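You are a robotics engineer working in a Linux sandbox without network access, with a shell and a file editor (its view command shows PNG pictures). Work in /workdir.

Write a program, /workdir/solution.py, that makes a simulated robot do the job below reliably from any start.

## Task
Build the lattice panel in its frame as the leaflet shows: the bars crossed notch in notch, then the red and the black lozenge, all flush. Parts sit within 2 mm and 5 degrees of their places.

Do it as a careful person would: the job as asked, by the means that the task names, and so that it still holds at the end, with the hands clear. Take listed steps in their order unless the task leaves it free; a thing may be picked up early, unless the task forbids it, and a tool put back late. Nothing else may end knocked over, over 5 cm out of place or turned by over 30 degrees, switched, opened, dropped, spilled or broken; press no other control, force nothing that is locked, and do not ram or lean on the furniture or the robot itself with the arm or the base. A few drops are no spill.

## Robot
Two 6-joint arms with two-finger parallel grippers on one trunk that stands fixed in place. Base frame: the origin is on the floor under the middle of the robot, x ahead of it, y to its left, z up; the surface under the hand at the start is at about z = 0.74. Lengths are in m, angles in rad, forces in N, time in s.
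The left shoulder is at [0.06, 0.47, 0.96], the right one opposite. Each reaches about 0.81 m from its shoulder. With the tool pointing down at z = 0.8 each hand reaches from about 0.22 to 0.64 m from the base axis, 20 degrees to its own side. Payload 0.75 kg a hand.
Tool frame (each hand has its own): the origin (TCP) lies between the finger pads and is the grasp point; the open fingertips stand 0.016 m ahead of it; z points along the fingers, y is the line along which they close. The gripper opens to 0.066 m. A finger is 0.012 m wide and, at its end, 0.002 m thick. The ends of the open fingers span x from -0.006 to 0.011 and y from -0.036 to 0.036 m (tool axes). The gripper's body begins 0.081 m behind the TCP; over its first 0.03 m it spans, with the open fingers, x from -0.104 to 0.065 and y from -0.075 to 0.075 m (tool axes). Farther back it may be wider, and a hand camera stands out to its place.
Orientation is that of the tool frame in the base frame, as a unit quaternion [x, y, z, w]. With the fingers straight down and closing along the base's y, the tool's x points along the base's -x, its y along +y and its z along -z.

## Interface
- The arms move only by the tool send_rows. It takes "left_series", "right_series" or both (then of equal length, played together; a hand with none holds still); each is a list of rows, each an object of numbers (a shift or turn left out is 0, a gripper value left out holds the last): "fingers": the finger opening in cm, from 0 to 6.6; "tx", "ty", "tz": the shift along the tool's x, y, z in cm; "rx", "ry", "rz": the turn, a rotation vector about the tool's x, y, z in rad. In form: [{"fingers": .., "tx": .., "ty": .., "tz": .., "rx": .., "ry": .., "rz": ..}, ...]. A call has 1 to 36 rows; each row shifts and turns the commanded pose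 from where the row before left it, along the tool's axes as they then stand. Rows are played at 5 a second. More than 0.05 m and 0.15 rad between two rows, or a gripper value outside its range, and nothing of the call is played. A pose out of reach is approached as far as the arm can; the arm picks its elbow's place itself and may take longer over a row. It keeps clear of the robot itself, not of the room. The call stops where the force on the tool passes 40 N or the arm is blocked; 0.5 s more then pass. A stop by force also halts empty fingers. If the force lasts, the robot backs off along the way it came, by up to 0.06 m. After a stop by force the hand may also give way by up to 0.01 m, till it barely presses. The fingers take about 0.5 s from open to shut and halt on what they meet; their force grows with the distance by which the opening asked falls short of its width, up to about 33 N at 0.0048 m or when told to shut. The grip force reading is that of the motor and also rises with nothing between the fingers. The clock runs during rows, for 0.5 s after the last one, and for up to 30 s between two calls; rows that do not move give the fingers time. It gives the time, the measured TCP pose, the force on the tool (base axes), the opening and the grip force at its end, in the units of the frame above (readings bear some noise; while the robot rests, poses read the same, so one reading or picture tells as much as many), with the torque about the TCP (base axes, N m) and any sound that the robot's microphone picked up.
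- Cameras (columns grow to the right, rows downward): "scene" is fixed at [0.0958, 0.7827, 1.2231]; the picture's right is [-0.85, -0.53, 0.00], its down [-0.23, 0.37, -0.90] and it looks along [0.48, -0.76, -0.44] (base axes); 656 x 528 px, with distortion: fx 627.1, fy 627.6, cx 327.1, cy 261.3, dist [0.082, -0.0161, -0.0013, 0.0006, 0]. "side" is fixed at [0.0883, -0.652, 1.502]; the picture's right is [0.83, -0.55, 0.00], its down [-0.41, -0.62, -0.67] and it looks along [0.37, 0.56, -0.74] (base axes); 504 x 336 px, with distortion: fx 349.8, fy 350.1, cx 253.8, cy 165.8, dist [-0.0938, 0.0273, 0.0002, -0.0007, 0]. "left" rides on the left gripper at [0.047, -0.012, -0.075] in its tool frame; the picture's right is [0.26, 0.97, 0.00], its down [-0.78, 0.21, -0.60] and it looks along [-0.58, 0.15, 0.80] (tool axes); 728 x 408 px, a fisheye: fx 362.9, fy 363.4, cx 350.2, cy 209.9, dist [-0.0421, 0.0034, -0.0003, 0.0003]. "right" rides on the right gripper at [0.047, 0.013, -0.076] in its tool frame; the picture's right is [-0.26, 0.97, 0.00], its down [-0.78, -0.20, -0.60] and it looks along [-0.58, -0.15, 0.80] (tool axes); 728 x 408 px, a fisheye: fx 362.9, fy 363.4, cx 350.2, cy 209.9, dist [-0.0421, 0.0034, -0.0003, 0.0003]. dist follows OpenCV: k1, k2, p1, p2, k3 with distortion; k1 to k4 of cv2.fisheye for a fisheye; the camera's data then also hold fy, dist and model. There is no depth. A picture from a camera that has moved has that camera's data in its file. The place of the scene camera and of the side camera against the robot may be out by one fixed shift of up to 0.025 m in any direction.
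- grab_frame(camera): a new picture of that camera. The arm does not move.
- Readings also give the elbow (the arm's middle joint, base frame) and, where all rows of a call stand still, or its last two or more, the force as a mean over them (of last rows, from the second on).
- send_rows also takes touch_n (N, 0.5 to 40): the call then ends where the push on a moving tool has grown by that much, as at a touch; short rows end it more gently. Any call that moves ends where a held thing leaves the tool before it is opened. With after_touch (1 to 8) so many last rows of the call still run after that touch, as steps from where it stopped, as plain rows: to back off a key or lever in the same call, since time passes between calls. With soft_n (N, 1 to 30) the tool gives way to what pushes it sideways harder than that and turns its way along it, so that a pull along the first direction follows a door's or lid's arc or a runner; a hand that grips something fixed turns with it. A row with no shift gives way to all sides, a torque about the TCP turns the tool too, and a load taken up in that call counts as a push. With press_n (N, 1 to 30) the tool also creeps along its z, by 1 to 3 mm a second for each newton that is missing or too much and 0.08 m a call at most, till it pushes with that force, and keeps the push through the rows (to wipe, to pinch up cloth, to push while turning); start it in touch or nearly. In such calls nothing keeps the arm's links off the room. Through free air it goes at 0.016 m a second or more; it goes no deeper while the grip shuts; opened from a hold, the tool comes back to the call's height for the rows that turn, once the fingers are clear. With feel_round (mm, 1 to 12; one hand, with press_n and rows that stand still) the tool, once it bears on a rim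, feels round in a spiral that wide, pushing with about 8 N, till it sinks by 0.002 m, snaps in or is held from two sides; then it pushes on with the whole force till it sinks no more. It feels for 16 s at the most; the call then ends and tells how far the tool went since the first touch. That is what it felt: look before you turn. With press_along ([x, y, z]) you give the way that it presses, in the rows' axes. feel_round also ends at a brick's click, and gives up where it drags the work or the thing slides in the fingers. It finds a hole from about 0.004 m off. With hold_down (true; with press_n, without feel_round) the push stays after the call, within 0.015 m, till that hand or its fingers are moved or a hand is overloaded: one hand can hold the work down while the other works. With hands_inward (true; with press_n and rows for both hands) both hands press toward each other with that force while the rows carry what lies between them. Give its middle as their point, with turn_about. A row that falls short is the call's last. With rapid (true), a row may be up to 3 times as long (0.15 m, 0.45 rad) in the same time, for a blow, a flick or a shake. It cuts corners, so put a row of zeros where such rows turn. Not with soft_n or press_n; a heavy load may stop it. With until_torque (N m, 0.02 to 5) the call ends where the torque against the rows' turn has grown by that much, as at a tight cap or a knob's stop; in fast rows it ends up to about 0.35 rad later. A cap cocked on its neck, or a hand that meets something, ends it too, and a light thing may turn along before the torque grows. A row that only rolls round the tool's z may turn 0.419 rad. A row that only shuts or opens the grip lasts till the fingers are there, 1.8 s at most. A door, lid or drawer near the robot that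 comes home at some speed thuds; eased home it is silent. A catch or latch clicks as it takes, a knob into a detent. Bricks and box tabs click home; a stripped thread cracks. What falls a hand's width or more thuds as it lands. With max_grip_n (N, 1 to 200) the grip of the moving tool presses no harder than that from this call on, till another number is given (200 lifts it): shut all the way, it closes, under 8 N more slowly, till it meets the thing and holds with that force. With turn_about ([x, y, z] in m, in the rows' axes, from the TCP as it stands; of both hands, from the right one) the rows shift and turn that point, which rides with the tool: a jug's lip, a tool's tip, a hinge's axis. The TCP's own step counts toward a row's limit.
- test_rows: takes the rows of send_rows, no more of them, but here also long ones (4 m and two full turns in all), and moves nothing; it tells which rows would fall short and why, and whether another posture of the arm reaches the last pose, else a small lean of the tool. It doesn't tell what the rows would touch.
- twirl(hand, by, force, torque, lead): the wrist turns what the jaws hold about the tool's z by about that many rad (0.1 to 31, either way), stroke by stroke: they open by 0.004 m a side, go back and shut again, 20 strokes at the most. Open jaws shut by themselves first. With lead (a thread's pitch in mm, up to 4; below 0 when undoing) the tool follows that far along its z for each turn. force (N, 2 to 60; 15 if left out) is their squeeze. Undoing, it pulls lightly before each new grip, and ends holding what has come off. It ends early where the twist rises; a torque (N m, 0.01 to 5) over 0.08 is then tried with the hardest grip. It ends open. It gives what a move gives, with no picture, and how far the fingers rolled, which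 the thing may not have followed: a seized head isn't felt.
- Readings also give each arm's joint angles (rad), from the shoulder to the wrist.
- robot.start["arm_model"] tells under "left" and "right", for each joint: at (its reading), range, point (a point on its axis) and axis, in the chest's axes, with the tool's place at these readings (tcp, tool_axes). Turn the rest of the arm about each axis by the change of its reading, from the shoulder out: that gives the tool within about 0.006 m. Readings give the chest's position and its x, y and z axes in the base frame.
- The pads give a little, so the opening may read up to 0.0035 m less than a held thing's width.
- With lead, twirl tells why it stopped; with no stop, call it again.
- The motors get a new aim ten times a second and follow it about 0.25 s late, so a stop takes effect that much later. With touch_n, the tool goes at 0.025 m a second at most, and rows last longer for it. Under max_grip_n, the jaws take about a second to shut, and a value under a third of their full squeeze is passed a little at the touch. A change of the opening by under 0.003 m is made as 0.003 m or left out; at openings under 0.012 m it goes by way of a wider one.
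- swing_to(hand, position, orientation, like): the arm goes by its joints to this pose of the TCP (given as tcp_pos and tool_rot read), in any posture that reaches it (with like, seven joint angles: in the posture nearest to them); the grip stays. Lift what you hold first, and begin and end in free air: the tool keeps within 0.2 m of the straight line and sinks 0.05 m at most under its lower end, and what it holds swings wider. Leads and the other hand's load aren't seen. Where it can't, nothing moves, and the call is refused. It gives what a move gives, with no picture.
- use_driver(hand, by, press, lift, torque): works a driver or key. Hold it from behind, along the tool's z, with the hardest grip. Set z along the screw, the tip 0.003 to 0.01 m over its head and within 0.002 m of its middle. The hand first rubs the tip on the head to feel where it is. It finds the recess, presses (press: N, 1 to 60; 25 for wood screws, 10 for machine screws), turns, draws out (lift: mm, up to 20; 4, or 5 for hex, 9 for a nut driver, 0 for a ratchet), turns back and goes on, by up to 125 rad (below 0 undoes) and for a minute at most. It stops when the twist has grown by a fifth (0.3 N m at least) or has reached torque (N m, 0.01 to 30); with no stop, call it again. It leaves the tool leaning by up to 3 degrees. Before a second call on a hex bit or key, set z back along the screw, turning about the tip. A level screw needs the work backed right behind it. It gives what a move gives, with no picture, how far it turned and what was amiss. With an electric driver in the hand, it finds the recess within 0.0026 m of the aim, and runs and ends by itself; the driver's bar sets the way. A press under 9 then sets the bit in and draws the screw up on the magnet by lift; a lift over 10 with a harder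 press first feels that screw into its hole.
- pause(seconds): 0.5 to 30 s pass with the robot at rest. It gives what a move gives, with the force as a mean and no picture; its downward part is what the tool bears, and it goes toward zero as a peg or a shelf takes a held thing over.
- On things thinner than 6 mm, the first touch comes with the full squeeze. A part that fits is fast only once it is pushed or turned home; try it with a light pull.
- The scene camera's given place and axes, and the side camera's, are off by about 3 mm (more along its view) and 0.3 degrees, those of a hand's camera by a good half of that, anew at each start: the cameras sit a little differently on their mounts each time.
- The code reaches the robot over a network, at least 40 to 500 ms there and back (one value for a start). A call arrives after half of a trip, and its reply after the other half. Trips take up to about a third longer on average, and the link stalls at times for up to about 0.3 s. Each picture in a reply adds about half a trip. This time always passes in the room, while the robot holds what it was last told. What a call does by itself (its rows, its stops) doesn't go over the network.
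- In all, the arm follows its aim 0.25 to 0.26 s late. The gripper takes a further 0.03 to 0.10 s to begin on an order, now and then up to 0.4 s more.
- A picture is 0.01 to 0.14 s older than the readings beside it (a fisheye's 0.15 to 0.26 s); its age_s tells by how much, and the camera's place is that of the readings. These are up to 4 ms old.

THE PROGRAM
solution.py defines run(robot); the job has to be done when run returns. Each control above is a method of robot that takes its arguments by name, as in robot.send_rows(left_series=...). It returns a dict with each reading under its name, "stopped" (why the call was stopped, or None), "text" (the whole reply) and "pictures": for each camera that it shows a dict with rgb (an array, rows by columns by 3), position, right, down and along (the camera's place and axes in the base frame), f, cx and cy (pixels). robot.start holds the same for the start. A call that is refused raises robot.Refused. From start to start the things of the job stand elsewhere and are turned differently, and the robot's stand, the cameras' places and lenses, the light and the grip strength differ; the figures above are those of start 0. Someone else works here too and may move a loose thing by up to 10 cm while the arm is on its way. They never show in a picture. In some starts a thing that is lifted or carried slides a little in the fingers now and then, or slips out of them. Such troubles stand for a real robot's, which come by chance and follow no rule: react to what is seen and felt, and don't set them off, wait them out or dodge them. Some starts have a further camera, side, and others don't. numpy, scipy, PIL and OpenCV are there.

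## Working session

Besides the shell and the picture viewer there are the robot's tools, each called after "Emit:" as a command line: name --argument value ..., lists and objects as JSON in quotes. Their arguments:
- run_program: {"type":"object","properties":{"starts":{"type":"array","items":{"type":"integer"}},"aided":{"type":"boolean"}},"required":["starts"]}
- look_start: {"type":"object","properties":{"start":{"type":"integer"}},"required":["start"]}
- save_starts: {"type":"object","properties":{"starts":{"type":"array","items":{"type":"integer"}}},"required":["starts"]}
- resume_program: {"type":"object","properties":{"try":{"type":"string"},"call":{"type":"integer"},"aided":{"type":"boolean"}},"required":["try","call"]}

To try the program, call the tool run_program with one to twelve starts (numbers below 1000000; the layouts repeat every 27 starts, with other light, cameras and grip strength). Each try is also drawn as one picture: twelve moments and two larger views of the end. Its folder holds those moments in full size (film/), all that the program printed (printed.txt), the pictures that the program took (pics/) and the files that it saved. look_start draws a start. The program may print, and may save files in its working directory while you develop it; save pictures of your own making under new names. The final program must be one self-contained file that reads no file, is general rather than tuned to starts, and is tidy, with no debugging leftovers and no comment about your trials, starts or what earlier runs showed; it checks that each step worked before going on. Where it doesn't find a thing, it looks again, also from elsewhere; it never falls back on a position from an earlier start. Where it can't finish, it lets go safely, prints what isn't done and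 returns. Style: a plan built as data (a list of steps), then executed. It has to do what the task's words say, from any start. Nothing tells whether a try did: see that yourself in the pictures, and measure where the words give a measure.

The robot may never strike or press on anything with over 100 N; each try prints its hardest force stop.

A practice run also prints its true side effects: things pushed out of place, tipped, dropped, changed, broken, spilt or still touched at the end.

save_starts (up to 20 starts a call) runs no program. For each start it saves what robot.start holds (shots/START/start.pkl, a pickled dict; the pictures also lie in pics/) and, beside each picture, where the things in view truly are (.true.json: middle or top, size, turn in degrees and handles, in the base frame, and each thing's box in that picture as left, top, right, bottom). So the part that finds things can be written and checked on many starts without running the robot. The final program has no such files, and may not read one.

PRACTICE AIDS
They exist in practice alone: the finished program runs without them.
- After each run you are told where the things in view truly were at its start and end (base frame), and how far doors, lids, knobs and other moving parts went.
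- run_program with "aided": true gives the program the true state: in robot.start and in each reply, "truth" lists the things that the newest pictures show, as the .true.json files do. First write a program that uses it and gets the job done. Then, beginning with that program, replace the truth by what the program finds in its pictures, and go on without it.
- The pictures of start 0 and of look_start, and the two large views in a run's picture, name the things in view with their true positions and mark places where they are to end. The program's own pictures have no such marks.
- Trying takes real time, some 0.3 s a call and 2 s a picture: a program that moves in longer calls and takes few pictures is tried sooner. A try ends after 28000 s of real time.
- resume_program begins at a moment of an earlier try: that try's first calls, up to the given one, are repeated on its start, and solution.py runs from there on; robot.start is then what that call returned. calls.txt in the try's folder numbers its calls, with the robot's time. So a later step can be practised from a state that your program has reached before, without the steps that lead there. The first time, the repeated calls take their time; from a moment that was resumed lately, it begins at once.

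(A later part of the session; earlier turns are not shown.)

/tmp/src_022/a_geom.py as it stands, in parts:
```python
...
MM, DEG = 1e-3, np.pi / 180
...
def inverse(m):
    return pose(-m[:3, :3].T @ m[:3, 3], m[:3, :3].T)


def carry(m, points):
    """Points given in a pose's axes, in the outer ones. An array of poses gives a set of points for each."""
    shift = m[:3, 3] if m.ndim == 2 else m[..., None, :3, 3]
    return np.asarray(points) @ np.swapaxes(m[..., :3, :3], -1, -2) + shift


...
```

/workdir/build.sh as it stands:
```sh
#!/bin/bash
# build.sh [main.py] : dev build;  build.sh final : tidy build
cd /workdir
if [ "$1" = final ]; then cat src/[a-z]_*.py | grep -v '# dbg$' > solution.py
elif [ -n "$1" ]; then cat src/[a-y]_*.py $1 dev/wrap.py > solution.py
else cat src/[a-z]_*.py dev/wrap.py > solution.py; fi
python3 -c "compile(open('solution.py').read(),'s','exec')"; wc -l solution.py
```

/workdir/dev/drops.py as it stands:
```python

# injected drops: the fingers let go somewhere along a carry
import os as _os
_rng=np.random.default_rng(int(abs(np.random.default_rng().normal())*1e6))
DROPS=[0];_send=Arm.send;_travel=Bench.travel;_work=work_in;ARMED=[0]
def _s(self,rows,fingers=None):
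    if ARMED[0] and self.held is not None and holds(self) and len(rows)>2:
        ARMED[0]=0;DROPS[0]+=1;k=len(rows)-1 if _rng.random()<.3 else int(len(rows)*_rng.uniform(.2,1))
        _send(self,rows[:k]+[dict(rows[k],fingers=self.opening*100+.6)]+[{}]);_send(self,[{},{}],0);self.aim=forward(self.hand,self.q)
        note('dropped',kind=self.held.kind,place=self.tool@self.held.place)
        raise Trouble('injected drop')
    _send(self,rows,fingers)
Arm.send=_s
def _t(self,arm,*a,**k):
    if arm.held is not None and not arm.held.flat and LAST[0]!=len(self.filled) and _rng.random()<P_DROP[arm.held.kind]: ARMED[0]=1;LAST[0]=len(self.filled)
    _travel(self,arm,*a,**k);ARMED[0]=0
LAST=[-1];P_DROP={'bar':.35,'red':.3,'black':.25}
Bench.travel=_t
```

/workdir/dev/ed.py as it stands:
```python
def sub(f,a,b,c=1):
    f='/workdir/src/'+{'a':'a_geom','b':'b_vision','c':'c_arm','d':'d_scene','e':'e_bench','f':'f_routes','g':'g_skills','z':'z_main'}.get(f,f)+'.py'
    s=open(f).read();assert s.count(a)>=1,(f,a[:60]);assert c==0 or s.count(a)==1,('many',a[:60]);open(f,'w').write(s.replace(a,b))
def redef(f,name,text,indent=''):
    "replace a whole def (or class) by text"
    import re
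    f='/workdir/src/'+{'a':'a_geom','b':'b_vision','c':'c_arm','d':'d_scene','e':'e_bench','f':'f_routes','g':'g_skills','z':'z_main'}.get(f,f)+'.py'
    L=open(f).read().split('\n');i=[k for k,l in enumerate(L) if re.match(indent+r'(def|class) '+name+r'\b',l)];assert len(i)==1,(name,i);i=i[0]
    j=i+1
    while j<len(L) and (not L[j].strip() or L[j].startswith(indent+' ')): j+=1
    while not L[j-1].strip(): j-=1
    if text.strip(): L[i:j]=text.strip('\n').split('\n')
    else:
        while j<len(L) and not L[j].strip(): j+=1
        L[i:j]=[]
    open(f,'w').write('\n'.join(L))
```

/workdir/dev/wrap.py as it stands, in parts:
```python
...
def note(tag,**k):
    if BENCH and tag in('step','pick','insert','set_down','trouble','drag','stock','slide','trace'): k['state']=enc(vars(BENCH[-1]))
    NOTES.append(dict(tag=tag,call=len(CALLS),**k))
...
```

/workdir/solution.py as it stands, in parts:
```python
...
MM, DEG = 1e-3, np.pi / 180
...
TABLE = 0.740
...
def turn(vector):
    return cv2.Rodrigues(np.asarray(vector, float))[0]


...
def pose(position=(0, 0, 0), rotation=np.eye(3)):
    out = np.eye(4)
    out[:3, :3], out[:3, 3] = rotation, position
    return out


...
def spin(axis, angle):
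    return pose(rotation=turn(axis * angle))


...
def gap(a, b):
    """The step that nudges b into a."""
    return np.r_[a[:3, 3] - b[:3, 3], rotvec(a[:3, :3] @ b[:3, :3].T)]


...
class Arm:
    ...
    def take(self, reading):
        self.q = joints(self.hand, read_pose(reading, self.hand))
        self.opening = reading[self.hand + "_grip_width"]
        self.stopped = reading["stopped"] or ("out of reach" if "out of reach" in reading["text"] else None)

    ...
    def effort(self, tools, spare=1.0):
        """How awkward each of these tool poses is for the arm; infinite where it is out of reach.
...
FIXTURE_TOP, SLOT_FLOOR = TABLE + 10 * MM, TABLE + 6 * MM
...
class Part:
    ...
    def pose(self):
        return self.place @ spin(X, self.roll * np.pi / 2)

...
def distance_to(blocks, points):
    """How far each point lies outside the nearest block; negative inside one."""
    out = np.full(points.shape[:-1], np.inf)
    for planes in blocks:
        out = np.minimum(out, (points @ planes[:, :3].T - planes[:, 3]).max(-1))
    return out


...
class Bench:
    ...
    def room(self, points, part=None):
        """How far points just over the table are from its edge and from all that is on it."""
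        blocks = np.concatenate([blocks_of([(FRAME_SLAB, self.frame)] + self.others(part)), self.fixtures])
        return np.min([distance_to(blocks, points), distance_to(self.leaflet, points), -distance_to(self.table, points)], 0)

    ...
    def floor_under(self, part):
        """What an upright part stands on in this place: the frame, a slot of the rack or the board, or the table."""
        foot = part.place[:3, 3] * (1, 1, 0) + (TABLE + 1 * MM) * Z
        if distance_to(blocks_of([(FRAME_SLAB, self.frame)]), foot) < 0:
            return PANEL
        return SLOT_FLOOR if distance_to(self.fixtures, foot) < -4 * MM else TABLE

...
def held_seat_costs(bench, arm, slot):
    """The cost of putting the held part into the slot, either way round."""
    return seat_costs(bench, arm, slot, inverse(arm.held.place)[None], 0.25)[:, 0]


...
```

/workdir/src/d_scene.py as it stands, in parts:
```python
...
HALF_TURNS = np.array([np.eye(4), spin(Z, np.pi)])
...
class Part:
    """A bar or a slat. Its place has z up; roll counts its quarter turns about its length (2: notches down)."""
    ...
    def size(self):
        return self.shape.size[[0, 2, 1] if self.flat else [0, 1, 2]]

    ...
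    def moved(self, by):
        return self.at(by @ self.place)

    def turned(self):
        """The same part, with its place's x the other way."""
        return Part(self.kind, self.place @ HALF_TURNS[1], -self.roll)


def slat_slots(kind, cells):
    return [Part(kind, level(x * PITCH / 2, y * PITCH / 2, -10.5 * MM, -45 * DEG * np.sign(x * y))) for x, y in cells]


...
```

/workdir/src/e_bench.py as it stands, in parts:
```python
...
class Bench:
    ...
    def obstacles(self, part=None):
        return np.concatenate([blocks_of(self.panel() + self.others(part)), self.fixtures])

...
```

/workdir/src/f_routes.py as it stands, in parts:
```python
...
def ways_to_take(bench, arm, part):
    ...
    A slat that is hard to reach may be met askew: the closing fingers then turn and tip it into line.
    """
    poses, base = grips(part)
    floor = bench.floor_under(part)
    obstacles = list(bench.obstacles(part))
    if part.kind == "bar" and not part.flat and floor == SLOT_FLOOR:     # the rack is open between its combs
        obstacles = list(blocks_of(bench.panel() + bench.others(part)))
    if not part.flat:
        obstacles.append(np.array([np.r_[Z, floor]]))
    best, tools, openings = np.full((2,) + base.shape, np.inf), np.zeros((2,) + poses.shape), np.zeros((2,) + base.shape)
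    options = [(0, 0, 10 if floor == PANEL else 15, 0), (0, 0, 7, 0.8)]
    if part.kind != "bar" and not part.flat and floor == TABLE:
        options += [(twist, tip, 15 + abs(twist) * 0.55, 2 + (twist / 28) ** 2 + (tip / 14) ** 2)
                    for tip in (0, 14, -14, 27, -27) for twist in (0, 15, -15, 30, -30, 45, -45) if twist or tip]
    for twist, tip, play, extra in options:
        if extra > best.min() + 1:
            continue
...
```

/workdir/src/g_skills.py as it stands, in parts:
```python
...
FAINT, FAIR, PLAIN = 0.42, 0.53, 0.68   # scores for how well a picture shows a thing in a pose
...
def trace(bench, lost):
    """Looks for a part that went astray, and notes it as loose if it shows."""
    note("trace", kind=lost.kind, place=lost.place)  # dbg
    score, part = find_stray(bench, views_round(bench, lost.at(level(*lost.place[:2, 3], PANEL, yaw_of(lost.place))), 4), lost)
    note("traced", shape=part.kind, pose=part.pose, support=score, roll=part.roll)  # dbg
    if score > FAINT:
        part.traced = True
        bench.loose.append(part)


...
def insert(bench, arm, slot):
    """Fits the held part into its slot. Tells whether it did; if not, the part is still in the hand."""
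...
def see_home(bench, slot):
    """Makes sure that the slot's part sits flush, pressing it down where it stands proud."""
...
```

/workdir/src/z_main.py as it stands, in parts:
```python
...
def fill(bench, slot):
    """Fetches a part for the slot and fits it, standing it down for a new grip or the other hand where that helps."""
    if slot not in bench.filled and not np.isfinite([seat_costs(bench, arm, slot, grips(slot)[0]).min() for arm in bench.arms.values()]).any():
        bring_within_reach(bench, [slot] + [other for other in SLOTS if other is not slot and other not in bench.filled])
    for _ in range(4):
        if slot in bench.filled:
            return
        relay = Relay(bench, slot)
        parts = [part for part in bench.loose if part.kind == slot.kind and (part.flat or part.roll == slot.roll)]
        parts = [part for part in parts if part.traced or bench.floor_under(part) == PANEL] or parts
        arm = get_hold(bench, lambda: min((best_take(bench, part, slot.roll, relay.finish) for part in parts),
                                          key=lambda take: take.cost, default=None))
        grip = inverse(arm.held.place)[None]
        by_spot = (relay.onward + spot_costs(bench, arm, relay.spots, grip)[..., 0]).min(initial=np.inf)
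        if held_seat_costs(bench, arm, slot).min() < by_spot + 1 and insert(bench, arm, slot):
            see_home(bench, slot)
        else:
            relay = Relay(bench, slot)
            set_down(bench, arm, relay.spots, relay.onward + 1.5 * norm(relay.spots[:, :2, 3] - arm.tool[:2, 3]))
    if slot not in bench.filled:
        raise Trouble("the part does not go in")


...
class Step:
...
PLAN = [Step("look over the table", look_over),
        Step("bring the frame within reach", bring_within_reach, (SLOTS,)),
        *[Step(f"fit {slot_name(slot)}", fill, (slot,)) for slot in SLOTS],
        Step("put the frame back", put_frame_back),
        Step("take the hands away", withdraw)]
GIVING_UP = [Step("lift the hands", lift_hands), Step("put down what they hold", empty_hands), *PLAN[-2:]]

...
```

```bash
cd /workdir && cat src/b_vision.py
```

```text
# ---------------------------------------------------------------- models of the things

def box(x0, x1, y0, y1, z0, z1):
    return np.array([(x0, y0), (x1, y0), (x1, y1), (x0, y1)]) * MM, z0 * MM, z1 * MM


def all_round(prisms):
    return [(outline @ turn(Z * k * np.pi / 2)[:2, :2].T, z0, z1) for outline, z0, z1 in prisms for k in range(4)]


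def planes_of(prism):
    """Eight rows (normal, offset) that bound a prism."""
    outline, z0, z1 = prism
    sides = unit(np.cross(np.c_[np.roll(outline, -1, 0) - outline, np.zeros(len(outline))], Z))
    rows = [np.r_[n, n[:2] @ p] for n, p in zip(sides, outline)] + [np.r_[Z, z1], np.r_[-Z, -z0]]
    return np.array(rows + rows[-1:] * (8 - len(rows)))


class Shape:
    """Points along the edges of a union of prisms, and the coarse blocks that hide things behind it."""

    def __init__(self, cue, size, prisms, blocks, step, cross_weight=1.0):
        self.cue, self.size = cue, np.array(size) * MM
        self.cross_weight = cross_weight    # how much edges across its length count
        self.blocks = np.array([planes_of(b) for b in blocks])
        rows = []
        for prism in prisms:
            outline, z0, z1 = prism
            sides = planes_of(prism)[:len(outline), :3]
            for k, (a, b) in enumerate(zip(outline, np.roll(outline, -1, 0))):
                rows += self.sample(np.r_[a, z1], np.r_[b, z1], Z, sides[k], step)
                rows += self.sample(np.r_[a, z0], np.r_[b, z0], -Z, sides[k], step)
                rows += self.sample(np.r_[a, z0], np.r_[a, z1], sides[k - 1], sides[k], step)
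        rows = np.array(rows)
        solids = np.array([planes_of(p) for p in prisms])
        for a, b in ((1, -1), (-1, 1)):
            beside = rows[:, 0] + 1e-4 * (a * rows[:, 2] + b * rows[:, 3])
            rows = rows[~(solids[..., :3] @ beside.T < solids[..., 3:]).all(1).any(0)]
        self.edges = rows

    @staticmethod
    def sample(a, b, face, other_face, step):
        count = max(2, int(norm(b - a) / (step * MM)))
        return [(a + (b - a) * t, unit(b - a), face, other_face) for t in (np.arange(count) + 0.5) / count]


def bar_shape():
    cuts = [-119.5, -62.3, -53.7, -4.3, 4.3, 53.7, 62.3, 119.5]
    prisms = [box(-119.5, 119.5, -4, 4, -10, 0)] + [box(a, b, -4, 4, 0, 10) for a, b in zip(cuts[::2], cuts[1::2])]
    return Shape("bar", (239, 8, 20), prisms, [box(-119.5, 119.5, -4, 4, -10, 10)], 2.5, 4.0)


def slat_shape(cue, bevel):
    """The bevelled edges mirror the room, so a slat looks a little slimmer than it is."""
    tip, side, top = 34.5 - bevel, 3.5 - bevel, 9.5 - bevel
    prism = np.array([(-tip, 0), (-31, -side), (31, -side), (tip, 0), (31, side), (-31, side)]) * MM, -top * MM, top * MM
    return Shape(cue, (69, 7, 19), [prism], [prism], 1.3, 0.7)


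def frame_shape():
    cuts = [-112, -62.6, -53.4, -4.6, 4.6, 53.4, 62.6, 120]
    rail = [box(120, 132, -120, 132, -20, 0)] + [box(112, 120, a, b, -20, 0) for a, b in zip(cuts[::2], cuts[1::2])]
    return Shape("frame", (264, 264, 20), all_round(rail), all_round([box(112, 132, -132, 132, -20, 0)]), 3.5)


def finger_outline(opening):
    """Edge points of both fingers in the tool frame, as rows of a Shape's edges."""
    a, b, c, d, e = np.array([(8.24, 0.08, 15.67), (-1.42, -0.06, 15.32), (-21.43, 5.58, -40),
                              (8.24, 1.86, 15.67), (15.48, 17.3, -20)]) * MM
    rows = np.array(Shape.sample(a, b, Z, Z, 1) + Shape.sample(b, b + 0.6 * (c - b), -X, -X, 1.5)
                    + Shape.sample(d, d + 0.8 * (e - d), Y, Y, 1.5))
    rows[:, 0, 1] += opening / 2
    return np.concatenate([rows, rows * (1, -1, 1)])


SHAPES = {"frame": frame_shape(), "bar": bar_shape(), "red": slat_shape("red", 0.1), "black": slat_shape("black", 0.4)}
FINGER_HULLS = [
    np.array([(8.3, 0, 15.7), (8.3, 1.8, 15.7), (-1.5, 0, 15.4), (-1.5, 1.8, 15.4), (-28, 7.4, -58), (-28, 28, -58),
              (19.5, 26, -39.5), (18.3, 6, -39.5), (18, 28, -60), (19, 8, -60)]) * MM,
    np.array([(17 + 11.5 * np.cos(a), y, -52 + 11.5 * np.sin(a)) for a in np.arange(0, 6.2, 0.62) for y in (7, 29)]
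             + list(itertools.product((-25, 20), (7, 29), (-60, -85)))) * MM]


# ---------------------------------------------------------------- pictures

def ramp(value, zero, one):
    return np.clip((value - zero) / (one - zero), 0, 1)


def lookup(image, pixels):
    flat = pixels.reshape(len(pixels), -1, 2).astype(np.float32)
    values = cv2.remap(image, flat[..., 0], flat[..., 1], cv2.INTER_LINEAR, borderMode=cv2.BORDER_CONSTANT)
    return values.reshape(pixels.shape[:-1] + image.shape[2:]).astype(np.float32)


def camera_pose(picture):
    u, _, vt = np.linalg.svd(np.array([picture["right"], picture["down"], picture["along"]]).T)
    return pose(picture["position"], u @ vt)


class View:
    """A hand camera's picture, with the joint angles and the finger opening that go with it."""

    def __init__(self, hand, picture, opening, given_mount):
        self.hand, self.rgb, self.opening = hand, picture["rgb"], opening
        self.focal = np.array([picture["f"], picture["fy"]])
        self.centre = np.array([picture["cx"], picture["cy"]])
        self.distortion = np.r_[picture["dist"][::-1], 1]
        self.camera = camera_pose(picture)
        self.q = joints(hand, self.camera @ inverse(given_mount))
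        self.tool = self.clear = self.cast = self.maps = None

    def calibrate(self, model):
        self.tool = model.tool(self.q)
        self.camera = self.tool @ model.mount
        self.cast, self.maps = model.cast, {}
        self.clear = np.zeros(self.rgb.shape[:2], np.uint8)
        cv2.circle(self.clear, tuple(self.centre.astype(int).tolist()), 372, 1, -1)
        for hull, side in itertools.product(FINGER_HULLS, (1, -1)):
            points = (hull + Y * self.opening / 2) * (1, side, 1)
            points = np.concatenate([(points[:, None] * t + points * (1 - t)).reshape(-1, 3) for t in (0.25, 0.5)])
            cv2.fillConvexPoly(self.clear, cv2.convexHull(self.pixels(carry(self.tool, points)).astype(np.int32)), 0)
        self.clear = cv2.erode(self.clear, np.ones((7, 7), np.uint8), borderValue=0)
        return self

    @property
    def eye(self):
        return self.camera[:3, 3]

    def pixels(self, points):
        local = (points - self.eye) @ self.camera[:3, :3]
        radius = np.hypot(local[..., 0], local[..., 1]) + 1e-12
        angle = np.minimum(np.arctan2(radius, local[..., 2]), 1.6)
        scale = angle * np.polyval(self.distortion, angle ** 2) / radius
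        return local[..., :2] * scale[..., None] * self.focal + self.centre

    def colours(self):
        """Log brightness and the red-green and green-blue log ratios, without the camera's cast."""
        logs = np.log(cv2.GaussianBlur(self.rgb.astype(np.float32), (0, 0), 0.9) + 8) - self.cast.astype(np.float32)
        return logs.max(2), logs[..., 0] - logs[..., 1], logs[..., 1] - logs[..., 2]

    def cue(self, name):
        """How much each pixel looks like the named material, from 0 to 255."""
        if not self.maps:
            light, rg, gb = self.colours()
            lit = ramp(light, np.log(32), np.log(52))
            likeness = {
                "frame": ramp(rg + gb, 0.1, 0.25) * ramp(rg, 0.9, 0.7),
                "wood": ramp(rg + gb, -0.05, 0.03),
                "table": ramp(rg + gb, 0, -0.3) * lit,
                "red": ramp(rg, 0.45, 0.8),
                "bar": ramp(rg + gb, -0.15, -0.03) * ramp(rg, 0.25, 0.12) * ramp(light, np.log(70), np.log(150)),
                "black": ramp(light, np.log(115), np.log(70)) * ramp(rg + gb, -0.32, -0.17) * ramp(rg, 0.45, 0.25),
                "finger": ramp(light, np.log(150), np.log(40))}
            self.maps = {material: (255 * layer).astype(np.uint8) for material, layer in likeness.items()}
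        return self.maps[name]

    def likeness(self, name, pixels):
        return lookup(self.cue(name), pixels) / 255

    def smoothed(self, name, width):
        """The picture with its shadows lifted and a fourth layer for the named material, blurred for edges this wide."""
        material = self.clear * (76 + 0.7 * self.cue("wood" if name in ("bar", "frame") else name).astype(np.float32))
        layers = np.dstack([15.9 * np.sqrt(self.rgb, dtype=np.float32), material])
        return cv2.GaussianBlur(layers, (0, 0), 0.5 * width).round().astype(np.uint8)


def hidden(eye, points, scenery):
    """Which points lie behind the blocks of the (shape, pose) pairs."""
    out = np.zeros(len(points), bool)
    for shape, place in scenery:
        back = inverse(place)
        start, end = carry(back, points), carry(back, eye)
        normals, offsets = shape.blocks[..., :3], shape.blocks[..., 3:] - 0.05 * MM
        room, rate = offsets - normals @ start.T, normals @ (end - start).T + 1e-12
        reach = room / rate
        out |= (np.where(rate < 0, reach, 0).max(1).clip(0) < np.where(rate > 0, reach, 1).min(1)).any(0)
    return out


# ---------------------------------------------------------------- fitting models to pictures

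@dataclass
class Fit:
    pose: np.ndarray
    information: np.ndarray = field(default_factory=lambda: np.zeros((6, 6)))
    seen: float = 0.0       # the share of the outline that is in view
    support: float = 0.0    # the share of that which lies on an edge of the right colour


def visible_edges(view, shape, place, scenery):
    """The edge points that the view can show, their tangents, outward directions, and which are outline."""
    points = carry(place, shape.edges[:, 0])
    tangent, face, other_face = (shape.edges[:, k] @ place[:3, :3].T for k in (1, 2, 3))
    sight = unit(view.eye - points)
    facing = np.array([(sight * face).sum(1), (sight * other_face).sum(1)])
    outward = unit(np.cross(tangent, sight))
    outward *= np.sign((outward * (face + other_face)).sum(1))[:, None]
    keep = (facing.max(0) > 0) & (np.abs((tangent * sight).sum(1)) < 0.97)
    keep[keep] = ~hidden(view.eye, points[keep], [(shape, place)])
    rim = keep & (facing.min(0) <= 0)
    rim[rim] = ~hidden(view.eye, (points + 0.4 * MM * outward - 0.04 * sight)[rim], [(shape, place)])
    if shape.cue in ("red", "black"):   # lacquer mirrors the room where it is seen at a slant
        rim &= ~((facing > 0) & (facing < 0.25)).any(0)
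    whole = max(rim.sum(), 1)
    keep &= rim | (np.abs(facing).min(0) > 0.07)
    keep &= lookup(view.clear, view.pixels(points)) > 0.5
    keep[keep] = ~hidden(view.eye, points[keep], scenery)
    return points[keep], tangent[keep], outward[keep], rim[keep], (rim & keep).sum() / whole


def edge_normals(view, points, tangent, outward):
    """Where edge points lie in the picture, and the directions there that lead outward across their edges."""
    at = view.pixels(points)
    normal = unit(view.pixels(points + 1e-4 * tangent) - at)[:, ::-1] * (-1, 1)
    return at, normal * np.sign(((view.pixels(points + 1e-4 * outward) - at) * normal).sum(1))[:, None]


def find_edges(view, cue, points, tangent, outward, rim, radius):
    """Searches across each edge point; gives the pixels found, the normals there and which are good."""
    at, normal = edge_normals(view, points, tangent, outward)
    along = normal[:, ::-1] * (-1, 1)
    offsets = np.arange(-radius - 3, radius + 3.1, 0.5)
    line = at[:, None] + normal[:, None] * offsets[:, None]
    material = view.likeness("wood" if cue in ("bar", "frame") and radius <= 3 else cue, line)
    rows = np.arange(len(at))
    if radius > 3:
        drop = cv2.filter2D(material, -1, np.r_[np.ones(6), 0, -np.ones(6)][None] / 6)[:, 6:-6]
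        best = (drop - 0.25 * np.abs(offsets[6:-6]) / radius).argmax(1)
        return line[rows, best + 6], normal, rim & (drop[rows, best] > 0.3)
    colour = np.mean([lookup(view.rgb, line + k * along[:, None]) for k in (-1, 0, 1)], 0)
    contrast = norm(np.roll(colour, -2, 1) - np.roll(colour, 2, 1))
    best = contrast[:, 6:-6].argmax(1) + 6
    before, peak, after = (contrast[rows, best + k] for k in (-1, 0, 1))
    shift = offsets[best] + 0.25 * np.clip((before - after) / (before - 2 * peak + after - 1e-6), -2, 2)
    least = np.minimum(14, 5 + 0.06 * norm(colour[rows, best]))
    good = (peak > least) & (peak >= before) & (peak >= after) & (material[rows, best - 5] > 0.3)
    return at + normal * shift[:, None], normal, good


def refine(view, place, guess, covariance, points, found, normal, scale):
    """Robust Gauss-Newton steps that bring the points onto the edges found for them."""
    local, prior = carry(inverse(place), points), np.linalg.inv(covariance)
    for k in range(5):
        points = carry(place, local)
        at = view.pixels(points)
        miss = ((at - found) * normal).sum(1)
        slope = np.stack([((view.pixels(points + 1e-5 * axis) - at) * normal).sum(1) for axis in (X, Y, Z)], 1) / 1e-5
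        jacobian = np.c_[slope, np.cross(points - place[:3, 3], slope)]
        sigma = max(0.6, scale / (1.5 + k))
        weight = 0.25 / (sigma * (1 + (miss / sigma) ** 2)) ** 2
        information = jacobian.T * weight @ jacobian
        place = nudged(place, -np.linalg.solve(information + prior, jacobian.T @ (weight * miss) + prior @ gap(place, guess)))
    return place, information, miss


def fit(view, shape, guess, covariance, scenery=(), radii=(12, 6, 3, 2), start=None):
    """Moves a shape from the guess onto its edges in the picture."""
    place = guess if start is None else start
    for radius in radii:
        points, tangent, outward, rim, seen = visible_edges(view, shape, place, scenery)
        if rim.sum() < 12:
            return Fit(guess)
        found, normal, good = find_edges(view, shape.cue, points, tangent, outward, rim, radius)
        place, information, miss = refine(view, place, guess, covariance, points[good], found[good], normal[good], radius)
    near = np.abs(miss) < np.maximum(1.2, 0.55 * MM * view.focal[0] / norm(points[good] - view.eye))
    return Fit(place, information, seen, (rim[good] & near).sum() / rim.sum())


def edge_evidence(view, cue, width, inside, outside, rim):
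    """How well the pixels just inside and outside each edge point bear out an edge of that material, from 0 to 1."""
    inside, outside = (lookup(view.smoothed(cue, width), pixels) for pixels in (inside, outside))
    contrast = np.square(inside - outside) @ np.float32((1, 1, 1, 0))
    return contrast / (contrast + 500) * np.maximum(inside[..., 3], outside[..., 3] * ~rim) / 255


def edge_scores(views, shape, place, steps, scenery, width):
    """How well the views show the shape's edges, from 0 to 1, after each of these small steps from the place."""
    total, count = np.zeros(len(steps)), 8
    for view in views:
        points, tangent, outward, rim, _ = visible_edges(view, shape, place, scenery)
        if len(points):
            at, normal = edge_normals(view, points, tangent, outward)
            slope = np.stack([view.pixels(points + 1e-4 * axis) - at for axis in (X, Y, Z)], 2) / 1e-4
            jacobian = np.dstack([slope, np.cross((points - place[:3, 3])[:, None], slope)]).astype(np.float32)
            at = at.astype(np.float32) + np.tensordot(steps.astype(np.float32), jacobian, (1, 2))
            across = (width * normal).astype(np.float32)
            weight = np.where(np.abs(tangent @ place[:3, 0]) < 0.5, shape.cross_weight, 1.0)
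            total += edge_evidence(view, shape.cue, width, at - across, at + across, rim) @ weight
            count += weight.sum()
    return total / count


def overlook(view, scenery):
    """Makes the view blind to the edges of the known things."""
    for shape, place in scenery:
        points, tangent = visible_edges(view, shape, place, scenery)[:2]
        ends = view.pixels(points[:, None] + tangent[:, None] * [[-2 * MM], [2 * MM]])
        cv2.polylines(view.clear, list(ends.round().astype(np.int32)), False, 0, 3)


def rough_scores(view, shape, places):
    """How well the view shows the shape's edges at each of many places that are turned much alike."""
    typical = pose(places[:, :3, 3].mean(0), places[places[:, 2, :].dot(places[:, 2, :].mean(0)).argmax(), :3, :3])
    points, _, outward, rim, _ = visible_edges(view, shape, typical, ())
    if not len(points):
        return 0
    some = slice(None, None, 1 + len(points) // 60)
    inside, outside = (view.pixels(carry(places, carry(inverse(typical), (points + side * MM * outward)[some]))) for side in (-1.8, 1.8))
    weight = lookup(view.clear, (inside + outside) / 2) * (0.4 + 0.6 * view.likeness(shape.cue, inside))
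    return (weight * edge_evidence(view, shape.cue, 3, inside, outside, rim[some])).mean(1)


DRAWS = np.r_[np.zeros((1, 6)), np.random.default_rng(0).normal(size=(900, 6))]


def search(views, shape, guess, covariance, scenery=(), widths=(4, 2.5, 2.5, 1.5, 1.5)):
    """The pose near the guess that the views bear out best, and its score."""
    place, doubt, prior = guess, covariance, np.linalg.inv(covariance)
    for width in widths:
        steps = DRAWS @ np.linalg.cholesky(doubt).T
        away = steps + gap(place, guess)
        scores = edge_scores(views, shape, place, steps, scenery, width) - 0.004 * (away @ prior * away).sum(1)
        best = steps[np.argsort(-scores)[:25]]
        place, doubt = nudged(place, best[0]), 1.5 * (best - best[0]).T @ (best - best[0]) / 25 + 0.03 * doubt
    return place, edge_scores(views, shape, place, DRAWS[:1], scenery, 1.5)[0]


def notch_contrast(views, place):
    """How clearly the views show the edges of a bar's notches where this pose puts them."""
    contrast = []
    for view in views:
        points, tangent, _, _, _ = visible_edges(view, SHAPES["bar"], place, ())
        points = points[(np.abs(tangent @ place[:3, 0]) < 0.5) & (np.abs(carry(inverse(place), points)[:, 0]) < 0.1)]
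        if len(points):
            line = lookup(view.rgb, view.pixels(points[:, None] + np.linspace(-3, 3, 13)[:, None] * MM * place[:3, 0]))
            contrast += list(norm(line[:, 3:] - line[:, :-3]).max(1))
    return np.mean(contrast) if contrast else 0.0


def fit_fingers(view, mount):
    """The tool's pose in the camera's frame, from the fingers' outline."""
    view.camera = np.eye(4)
    place = guess = inverse(mount)
    edges = finger_outline(view.opening)
    for radius in (16, 8, 3, 2):
        points, tangent, outward = carry(place, edges[:, 0]), edges[:, 1] @ place[:3, :3].T, edges[:, 2] @ place[:3, :3].T
        found, normal, good = find_edges(view, "finger", points, tangent, outward, np.ones(len(points), bool), radius)
        place, information, _ = refine(view, place, guess, spread(guess, 2, 0.3, np.zeros(3)),
                                       points[good], found[good], normal[good], radius)
    return Fit(place, information)


# ---------------------------------------------------------------- searching the table

CELL = 2 * MM


class Ground:
    """A grid over a stretch of the table, onto which pictures are laid out."""

    def __init__(self, x0, x1, y0, y1):
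        self.origin = np.array([x0, y0])
        self.points = np.stack(np.meshgrid(np.arange(x0, x1, CELL), np.arange(y0, y1, CELL), indexing="ij"), -1)

    @classmethod
    def around(cls, place, half):
        x, y = place[:2, 3]
        return cls(x - half, x + half, y - half, y + half)

    def at_height(self, height):
        return np.dstack([self.points, np.full(self.points.shape[:2], height)])

    def cells(self, points):
        """Column and row of the points in a map over this grid."""
        return (points[..., 1::-1] - self.origin[::-1]) / CELL

    def bare(self, views):
        """How plainly the best view shows the table itself at each spot."""
        points, best = self.at_height(TABLE), 0
        for view in views:
            at = view.pixels(points)
            best = np.maximum(best, lookup(view.clear, at) * view.likeness("table", at))
        return best

    def average(self, views, cue, height):
        """The cue's mean over the views at this height, and how well each spot is seen."""
        points = self.at_height(height)
        total = weights = 0
        for view in views:
            at, sight = view.pixels(points), view.eye - points
            weight = lookup(view.clear, at) * ramp(sight[..., 2] / norm(sight), 0.4, 0.85) * ramp(norm(sight), 0.75, 0.4)
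            total, weights = total + weight * view.likeness(cue, at), weights + weight
        return total / (weights + 1e-6), np.minimum(weights * 4, 1)

    def matches(self, views, shape, height, yaws, count, within=np.inf):
        """The best level poses of a shape that lie apart from each other, each with a score up to 1."""
        mean, known = self.average(views, shape.cue, height)
        evidence = ((mean - 0.5) * known).astype(np.float32)
        score, yaw_at, out = np.full(evidence.shape, -1.0), np.zeros(evidence.shape), []
        for yaw in yaws:
            kernel = template(shape, yaw)
            match = cv2.filter2D(evidence, -1, kernel, borderType=cv2.BORDER_CONSTANT) + kernel.sum() / 2
            score, yaw_at = np.maximum(match, score), np.where(match > score, yaw, yaw_at)
        score[norm(self.points - self.points.mean((0, 1))) > within] = -1
        for _ in range(count):
            at = np.unravel_index(score.argmax(), score.shape)
            place = level(*self.points[at], height, yaw_at[at])
            out.append((float(score[at]), place))
            local = np.abs((self.points - place[:2, 3]) @ place[:2, :2])
            score[(local < shape.size[:2] / 2 + (10 * MM, 15 * MM)).all(-1)] = -1
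        return out


def template(shape, yaw):
    """A kernel that favours the shape's material inside its outline and none around it."""
    half = shape.size[:2] / 2
    ticks = np.arange(-int(norm(half + 16 * MM) / CELL), int(norm(half + 16 * MM) / CELL) + 1) * CELL
    local = np.stack(np.meshgrid(ticks, ticks, indexing="ij"), -1) @ turn(Z * yaw)[:2, :2]
    outside = (np.abs(local) - half).max(-1)
    if shape.cue == "frame":
        outside = np.maximum(outside, FRAME_IN - FRAME_OUT - outside)
    core = ramp(outside, 1 * MM, -1 * MM)
    around = ramp(np.abs(outside - 12 * MM), 4 * MM, 2 * MM)
    ends = around * (np.abs(local[..., 1]) < half[1]) * (shape.cue == "black")
    return (core / core.sum() - around / around.sum() - 0.8 * ends / max(ends.sum(), 1)).astype(np.float32)


# ---------------------------------------------------------------- calibration

@dataclass
class ArmModel:
    """What turns joint readings into the true poses of a hand and its camera."""
    hand: str
    mount: np.ndarray
    offsets: np.ndarray = field(default_factory=lambda: np.zeros(9))
    cast: np.ndarray = field(default_factory=lambda: np.zeros(3))

    def tool(self, q):
        return pose(self.offsets[6:]) @ forward(self.hand, q + self.offsets[:6])

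    def joints(self, tool):
        return joints(self.hand, pose(-self.offsets[6:]) @ tool) - self.offsets[:6]


def camera_spread(view, place, shift, tilt):
    """How a thing's pose seems to vary because the camera's pose is uncertain."""
    return spread(place, shift, tilt, view.eye)


def whitener(information, slack):
    return np.linalg.inv(np.linalg.cholesky(np.linalg.inv(information + 1e-3 * np.eye(6)) + slack))


def solve_arms(given, frame, sightings, finger_fits):
    """Joint offsets, camera mounts and the frame's pose that best explain the sightings."""
    prior = np.r_[np.array([15, 15, 20, 30, 30, 45]) * 1e-3, np.ones(3) * 1.5 * MM, np.ones(3) * 2 * MM, np.ones(3) * 0.3 * DEG]

    def unpack(v):
        models = {}
        for hand, own in zip(HANDS, v[3:].reshape(2, -1) * prior):
            models[hand] = ArmModel(hand, nudged(given[hand].mount, own[9:]), own[:9], given[hand].cast)
        return models, nudged(frame, np.array([v[0], v[1], 0, 0, 0, v[2]]) * 0.03)

    def misses(v):
        models, place = unpack(v)
        out = [v]
        for view, camera, found, white in sightings:
            model = models[view.hand]
            out.append(white @ gap(camera @ inverse(model.tool(view.q) @ model.mount) @ place, found))
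        for hand, found, white in finger_fits:
            out.append(white @ gap(inverse(models[hand].mount), found))
        return np.concatenate(out)

    v = np.zeros(33)
    for scale in (1e3, 30, 10, 4, 3, 3):
        miss = misses(v)
        weight = np.r_[np.ones(33), np.repeat(1 / (1 + (norm(miss[33:].reshape(-1, 6)) / scale) ** 2), 6)]
        jacobian = np.array([misses(v + 1e-4 * step) - miss for step in np.eye(33)]).T / 1e-4
        v -= np.linalg.solve(jacobian.T * weight @ jacobian, jacobian.T @ (weight * miss))
    return unpack(v)


def colour_cast(views):
    """A camera's tint, as log gains of red, green and blue, judged by the table's blue."""
    samples = []
    for view in views:
        light, rg, gb = view.colours()
        blue = (rg + gb < -0.15) & (light > np.log(80)) & (view.clear > 0)
        samples.append(np.c_[rg[blue], gb[blue]][::20])
    rg, gb = np.median(np.concatenate(samples), 0)
    return np.array([rg + 0.11, 0, -gb - 0.20]).clip(-0.12, 0.12)


def find_frame(views):
    return Ground(0.2, 0.85, -0.35, 0.45).matches(views, SHAPES["frame"], PANEL, np.arange(-45, 45, 3) * DEG, 1)[0]


def calibrate(views, given):
    """Calibrates both arms on their pictures of the frame; gives their models and the frame's pose."""
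    finger_fits = []
    for view in views:
        found = fit_fingers(view.calibrate(given[view.hand]), given[view.hand].mount)
        finger_fits.append((view.hand, found.pose, whitener(found.information, spread(found.pose, 1.0, 0.5))))
        view.calibrate(given[view.hand])
    shape, frame = SHAPES["frame"], find_frame(views)[1]
    for shift, tilt, radii in ((8, 2.5, (24, 24, 12, 12, 6, 3, 2)), (4, 1.5, (20, 12, 6, 3, 2)), (2, 0.7, (10, 5, 3, 2))):
        sightings = []
        for view in views:
            start = frame
            if shift > 5:
                yaws = yaw_of(frame) + np.arange(-6, 7, 2) * DEG
                start = Ground.around(frame, 0.2).matches([view], shape, PANEL, yaws, 1, 0.045)[0][1]
            found = fit(view, shape, frame, camera_spread(view, frame, shift, tilt), radii=radii, start=start)
            if found.seen > 0.25 and found.support > 0.65:
                slack = camera_spread(view, frame, 0.5, 0.15) + spread(frame, 0.05, 0.02)
                sightings.append((view, view.camera, found.pose, whitener(found.information, slack)))
        models, frame = solve_arms(given, frame, sightings, finger_fits)
        for view in views:
            view.calibrate(models[view.hand])
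    return models, frame, sightings
```

```bash
cd /workdir && cat > /tmp/e1.py <<'EOF'
import sys; sys.path.insert(0,'dev')
from ed import *
sub('f','''        obstacles.append(np.array([np.r_[Z, floor]]))''','''        obstacles.append(np.array([np.r_[Z, min(floor, carry(part.place, part.outline)[:, 2].min())]]))''')
sub('d','''    def turned(self):
        """The same part, with its place's x the other way."""
        return Part(self.kind, self.place @ HALF_TURNS[1], -self.roll)
''','''    def turned(self):
        """The same part, with its place's x the other way."""
        return Part(self.kind, self.place @ HALF_TURNS[1], -self.roll)

    def lies_like(self, other):
        ends = carry(inverse(other.place) @ self.place, np.outer((-0.5, 0.5), X * self.size[0]))
        return (self.kind, self.roll) == (other.kind, other.roll) and np.abs(np.abs(ends) - X * self.size[0] / 2).max() < 3 * MM
''')
sub('z','''    if slot not in bench.filled and not np.isfinite(''','''    for part in [part for part in bench.loose if part.lies_like(slot.moved(bench.frame))]:     # it fell into its place
        bench.loose.remove(part)
        bench.astray.append(part)
        see_home(bench, slot)
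    if slot not in bench.filled and not np.isfinite(''')
sub('z','''GIVING_UP = [Step("lift the hands", lift_hands), Step("put down what they hold", empty_hands), *PLAN[-2:]]''',
'''LETTING_GO = [Step("lift the hands", lift_hands), Step("put down what they hold", empty_hands)]
GIVING_UP = [*LETTING_GO, PLAN[-2], *LETTING_GO, PLAN[-1]]''')
sub('g','''    if score > FAINT:
        part.traced = True''','''    if score > FAINT + 0.03:
        part.traced = True''')
EOF
python3 /tmp/e1.py && ./build.sh && python3 dev/h1.py '023*' | cut -c1-220 | head -70
```

```text
2094 solution.py
023_start17 Pr-1/5 63 h91 D h91 DRAG 
  71: Pl-12/5 91 h100 I0 h92 24 15 7 1 s-1 [65 -0.4 -0.1] 
  90: Pl-12/0 90 h100 I1 !!99 injected drop!! 
  184: Pl-17/5 93 h100 I3 !!193 injected drop!! 
  286: Pl12/10 94 h98 I5 !!295 injected drop!! 
  447: Pr-1/10 68 h100 I8 !!456 injected drop!! 
  549: Pr1/20 69 h94 I9 !!559 injected drop!! 
  708: Pr-1/5 62 h86(-0,0|3) I12 !!718 injected drop!! 
  787: Pr1/0 76 h26 I13 !!796 injected drop!! 
  912: Pr1/30 72 h59 I16 !!922 injected drop!! 
  1000: Pr-4/5 66 h88 I17 !!1010 injected drop!! 
  1060: Pl-18/15 76 h70 h79 OFFERED h83 D h89(0,1|3) Pr-1/10 65 h88 I17 h85 26 15 5 1 s-0 [46 -0.0 0.4] DRAG
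023_start21 Pr-1/0 64 h92 D !!52 injected drop!! DRAG 
  206: Pl-12/15 77 h100 I5 !!215 injected drop!! 
  264: Pl-29/15 40 !!269 the left hand has no proper hold of the bar!! 
  318: Pl29/15 50 h60 h33 OFFERED !!332 the right hand has no proper hold of the bar!! D !!373 the left arm was stopped: stopped in row 16 (left hand): the held thing left the tool; the commanded pose is now the measured
  423: !!423 no such part is in sight and within reach!! 
  462: !!462 no such part is in sight and within reach!! 
  502: !!502 no such part is in sight and within reach!! Pr-1/0 54 h97 D h91 Pr-29/20 63 Pr-29/25 67 !!529 the right arm was stopped: stopped in row 6 (right hand): the held thing left the tool; the commanded pose is now
023_start23 DRAG 
  146: Pl12/15 91 h97 I4 h90 23 17 26 16 7 6 s2 s1 [70 0.0 0.1] 
  171: Pl17/0 92 h100 I5 !!180 injected drop!! 
  229: Pl12/15 86 h100 I5 h85 25 13 9 s1 -0 [66 0.1 0.2] 
  248: Pr-1/15 78 h100 I6 !!258 injected drop!! 
  352: Pr-1/0 76 h93 I7 !!362 injected drop!! 
  447: Pr4/0 80 h100 I9 !!456 injected drop!! 
  557: Pr-1/30 57 h55 D !!567 injected drop!! 
  663: Pr1/0 75 h87(0,0|3) I12 h93 25 15 6 1 s0 [80 0.0 -0.8] 
  738: Pr-1/5 78 h100 I16 !!747 injected drop!! 
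023_start24 Pr-1/0 78 h97 D h100 DRAG 
  108: Pl-12/10 87 h98 I2 !!118 injected drop!! 
  167: !!167 no such part is in sight and within reach!! 
  206: !!206 no such part is in sight and within reach!! 
  246: !!246 no such part is in sight and within reach!! 
  286: !!286 no such part is in sight and within reach!! 
  326: !!326 no such part is in sight and within reach!! 
  366: !!366 no such part is in sight and within reach!! !!370 no such part is in sight and within reach!!
023_start25 Pl1/0 57 h100 D !!53 injected drop!! Pl1/0 60 h91 D h44 Pr4/0 71 h85 D h79(0,1|3) DRAG 
  146: Pl12/0 91 h100 I0 h98 23 13 6 1 s-1 [62 -0.4 -0.3] 
  166: Pl12/0 90 h100 I1 !!175 injected drop!! 
  261: Pl12/15 89 h100 I3 h93 24 16 13 s11 s6 5 s4 s3 [67 0.1 0.2] 
  321: Pr-1/0 81 h95 D !!331 injected drop!! 
  380: Pl1/20 71 h100(0,-3|3) I6 h88 25 16 7 6 s6 s5 [77 0.2 0.2] 
  401: Pr-1/5 76 h95 I7 !!411 injected drop!! 
  461: !!461 no such part is in sight and within reach!! 
  500: !!500 no such part is in sight and within reach!! 
  540: !!540 no such part is in sight and within reach!! 
  580: !!580 no such part is in sight and within reach!! 
  620: !!620 no such part is in sight and within reach!! 
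  660: !!660 no such part is in sight and within reach!! !!664 no such part is in sight and within reach!!
023_start27 DRAG 
  74: Pl12/0 89 h100 I1 !!83 injected drop!! 
  168: Pl12/20 81 h100 I3 !!177 injected drop!! 
  262: Pl-12/10 85 h98 I5 !!271 injected drop!! 
  321: Pl29/15 75 h16 !!330 the left hand has no proper hold of the bar!! 
  378: Pr-29/15 80 h94 h85 OFFERED h94 I5 h92 24 13 5 2 s-1 [67 -0.1 -0.2] 
  409: Pr1/0 79 h100 Drail !!419 injected drop!! 
  504: Pr-1/0 74 h92 I7 !!514 injected drop!! 
  572: 76 SLIDE Pr-18/15 46 h24 h55 OFFERED h84 D h84 Pl-1/5 76 h100 I7 h97 25 14 4 -0 [73 0.4 -0.1] 
  643: !!643 no such part is in sight and within reach!! 
  693: Pr4/5 67 Pr4/5 72 !!701 the right hand has no proper hold of the red slat!! 
  751: !!751 no such part is in sight and within reach!! 
  791: !!791 no such part is in sight and within reach!! 
  831: !!831 no such part is in sight and within reach!! 
  871: !!871 no such part is in sight and within reach!! 
  911: !!911 no such part is in sight and within reach!! !!915 no such part is in sight and within reach!!
023_start30 Pr1/35 63 h100 D h89 Pl1/0 69 h90 D h90 DRAG 
  140: Pl-17/5 90 h100 I3 h98 25 14 5 2 s-0 [66 -0.2 -0.4] 
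  159: Pl12/10 93 h98 I4 h84 27 16 8 2 s2 s2 [66 0.2 -0.2] 
  179: Pl12/10 92 h98 I5 !!188 injected drop!! 
```

```bash
cd /workdir && cat > dev/moves.py <<'EOF'

# injected "someone moved it": the belief is displaced just before the arm sets out
P_DROP.update(bar=.15,red=.12,black=.06)
_pick=pick;_insert=insert;MOVED=[-1,0,0,0]
def _offset(about,yaw):
    d=_rng.uniform(.02,.1)*turn(Z*_rng.uniform(0,6.3))@X
    return pose(about+d)@spin(Z,_rng.uniform(-yaw,yaw)*DEG)@pose(-about)
def pick(bench,take):
    part=take.part;floor=bench.floor_under(part)
    if MOVED[0]!=len(bench.filled) and not part.traced:
        if floor==TABLE and MOVED[1]<2 and _rng.random()<.5:
            for _ in range(50):
                m=_offset(part.place[:3,3],30);pts=carry(m@part.place,part.outline*(1,1,0));pts[:,2]=TABLE+3*MM
                if bench.room(pts,part).min()>8*MM and np.isfinite(take.arm.effort((m@part.place@take.grip)[None]))[0]:
                    note('moved',what='part',m=m,place=part.place);part.place=m@part.place;MOVED[0]=len(bench.filled);MOVED[1]+=1;break
        elif floor==SLOT_FLOOR and MOVED[2]<1 and _rng.random()<.12:
            foot=lambda p:p.place[:3,3]*(1,1,0)+(TABLE+MM)*Z
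            k=int(np.argmin([distance_to([b],foot(part)) for b in bench.fixtures]));b=bench.fixtures[k].copy()
            for _ in range(50):
                m=_offset(part.place[:3,3],10)
                if np.isfinite(take.arm.effort((m@part.place@take.grip)[None]))[0]:
                    note('moved',what='fixture',m=m,place=part.place)
                    for p in bench.loose:
                        if distance_to([b],foot(p))<0: p.place=m@p.place
                    n=b[:,:3]@m[:3,:3].T;bench.fixtures[k]=np.c_[n,b[:,3]+n@m[:3,3]];MOVED[0]=len(bench.filled);MOVED[2]+=1;break
    return _pick(bench,take)
def insert(bench,arm,slot):
    if MOVED[0]!=len(bench.filled) and MOVED[3]<1 and _rng.random()<.1:
        old=bench.frame
        for _ in range(50):
            m=_offset(old[:3,3],10);bench.frame=m@old
            if np.isfinite(held_seat_costs(bench,arm,slot).min()):
                note('moved',what='frame',m=m,place=old);bench.home=pose(gap(bench.frame,old)[:3])@bench.home;MOVED[0]=len(bench.filled);MOVED[3]+=1;break
        else: bench.frame=old
    return _insert(bench,arm,slot)
EOF
cat dev/h1.py; cat src/[a-z]_*.py dev/wrap.py dev/drops.py dev/moves.py > solution.py; python3 -c "compile(open('solution.py').read(),'s','exec')"; nproc
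```

```text
from lib import *
# compact per-run summary: insertions (heights), slot checks, presses, holds, troubles
for d in sorted(glob.glob('runs/'+sys.argv[1])):
    if not os.path.exists(d+'/log.pkl'): continue
    R=Run(os.path.basename(d));out=[]
    for n in R.notes:
        t=n['tag']
        if t=='step' and n['text'].startswith('fit'): out.append('\n  %d:'%n['call'])
        if t=='pick': out.append('P%s%.0f/%.0f'%(n['hand'][0],carry(n['grip'],TIP)[0]/MM,np.arccos(-n['grip'][2,2].clip(-1,1))/DEG))
        if t=='loose': out.append('%.0f'%(n['support']*100)+('' if n['roll'][0]==n['roll'][1] else 'R!'))
        if t=='held':
            s=n['step'];out.append('h%.0f'%(n['support']*100)+('(%.0f,%.0f|%.0f)'%(s[0]/MM,s[2]/MM,s[4]/DEG) if max(abs(s[0]/MM),abs(s[2]/MM),abs(s[4]/DEG))>2.4 else ''))
        if t=='insert': out.append('I%d'%n['slot'])
        if t=='height': out.append('%.0f'%(n['at'][2]/MM))
        if t=='stirred': out.append('s%.0f'%(n['at'][2]/MM))
        if t=='slot': out.append('[%.0f %.1f %.1f]'%(max(n['support'])*100,*n['ends']/MM))
        if t=='pressed': out.append('PRESS%.1f'%n['height'])
        if t=='set_down': out.append('D%s'%('rail' if n['spot'][2,3]>.76 else ''))
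        if t in('slide','drag','offered'): out.append(t.upper())
        if t=='trouble': out.append('!!%d %s!!'%(n['call'],n['text']))
    L=' '.join(out).split('\n')
    import re
    if '-a' not in sys.argv: L=L[:1]+[l for l in L[1:] if '!' in l or 'PRESS' in l or re.search(r' s-?\d',l) or l.count(' I')>1 or l.count(' P')>2 or 'SLIDE' in l or any(max(map(abs,map(int,m)))>4 for m in re.findall(r'\((-?\d+),(-?\d+)\|(-?\d+)\)',l))]
    print(d[5:],'\n'.join(l[:int(os.environ.get('W',420))] for l in L))
2
```

```bash
cd /workdir && sed -i "s/        if t=='trouble': out.append/        if t=='moved': out.append('MOVED!%s%.0f'%(n['what'],norm(gap(n['m']@n['place'],n['place'])[:3])\/MM))\n        if t=='traced': out.append('T%.0f'%(n['support']*100))\n&/" dev/h1.py && python3 dev/h1.py '023_start24'
```

```text
023_start24 Pr-1/0 78 h97 D h100 DRAG 
  108: Pl-12/10 87 h98 I2 !!118 injected drop!! T62 
  167: !!167 no such part is in sight and within reach!! 
  206: !!206 no such part is in sight and within reach!! 
  246: !!246 no such part is in sight and within reach!! 
  286: !!286 no such part is in sight and within reach!! 
  326: !!326 no such part is in sight and within reach!! 
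  366: !!366 no such part is in sight and within reach!! !!370 no such part is in sight and within reach!!
```

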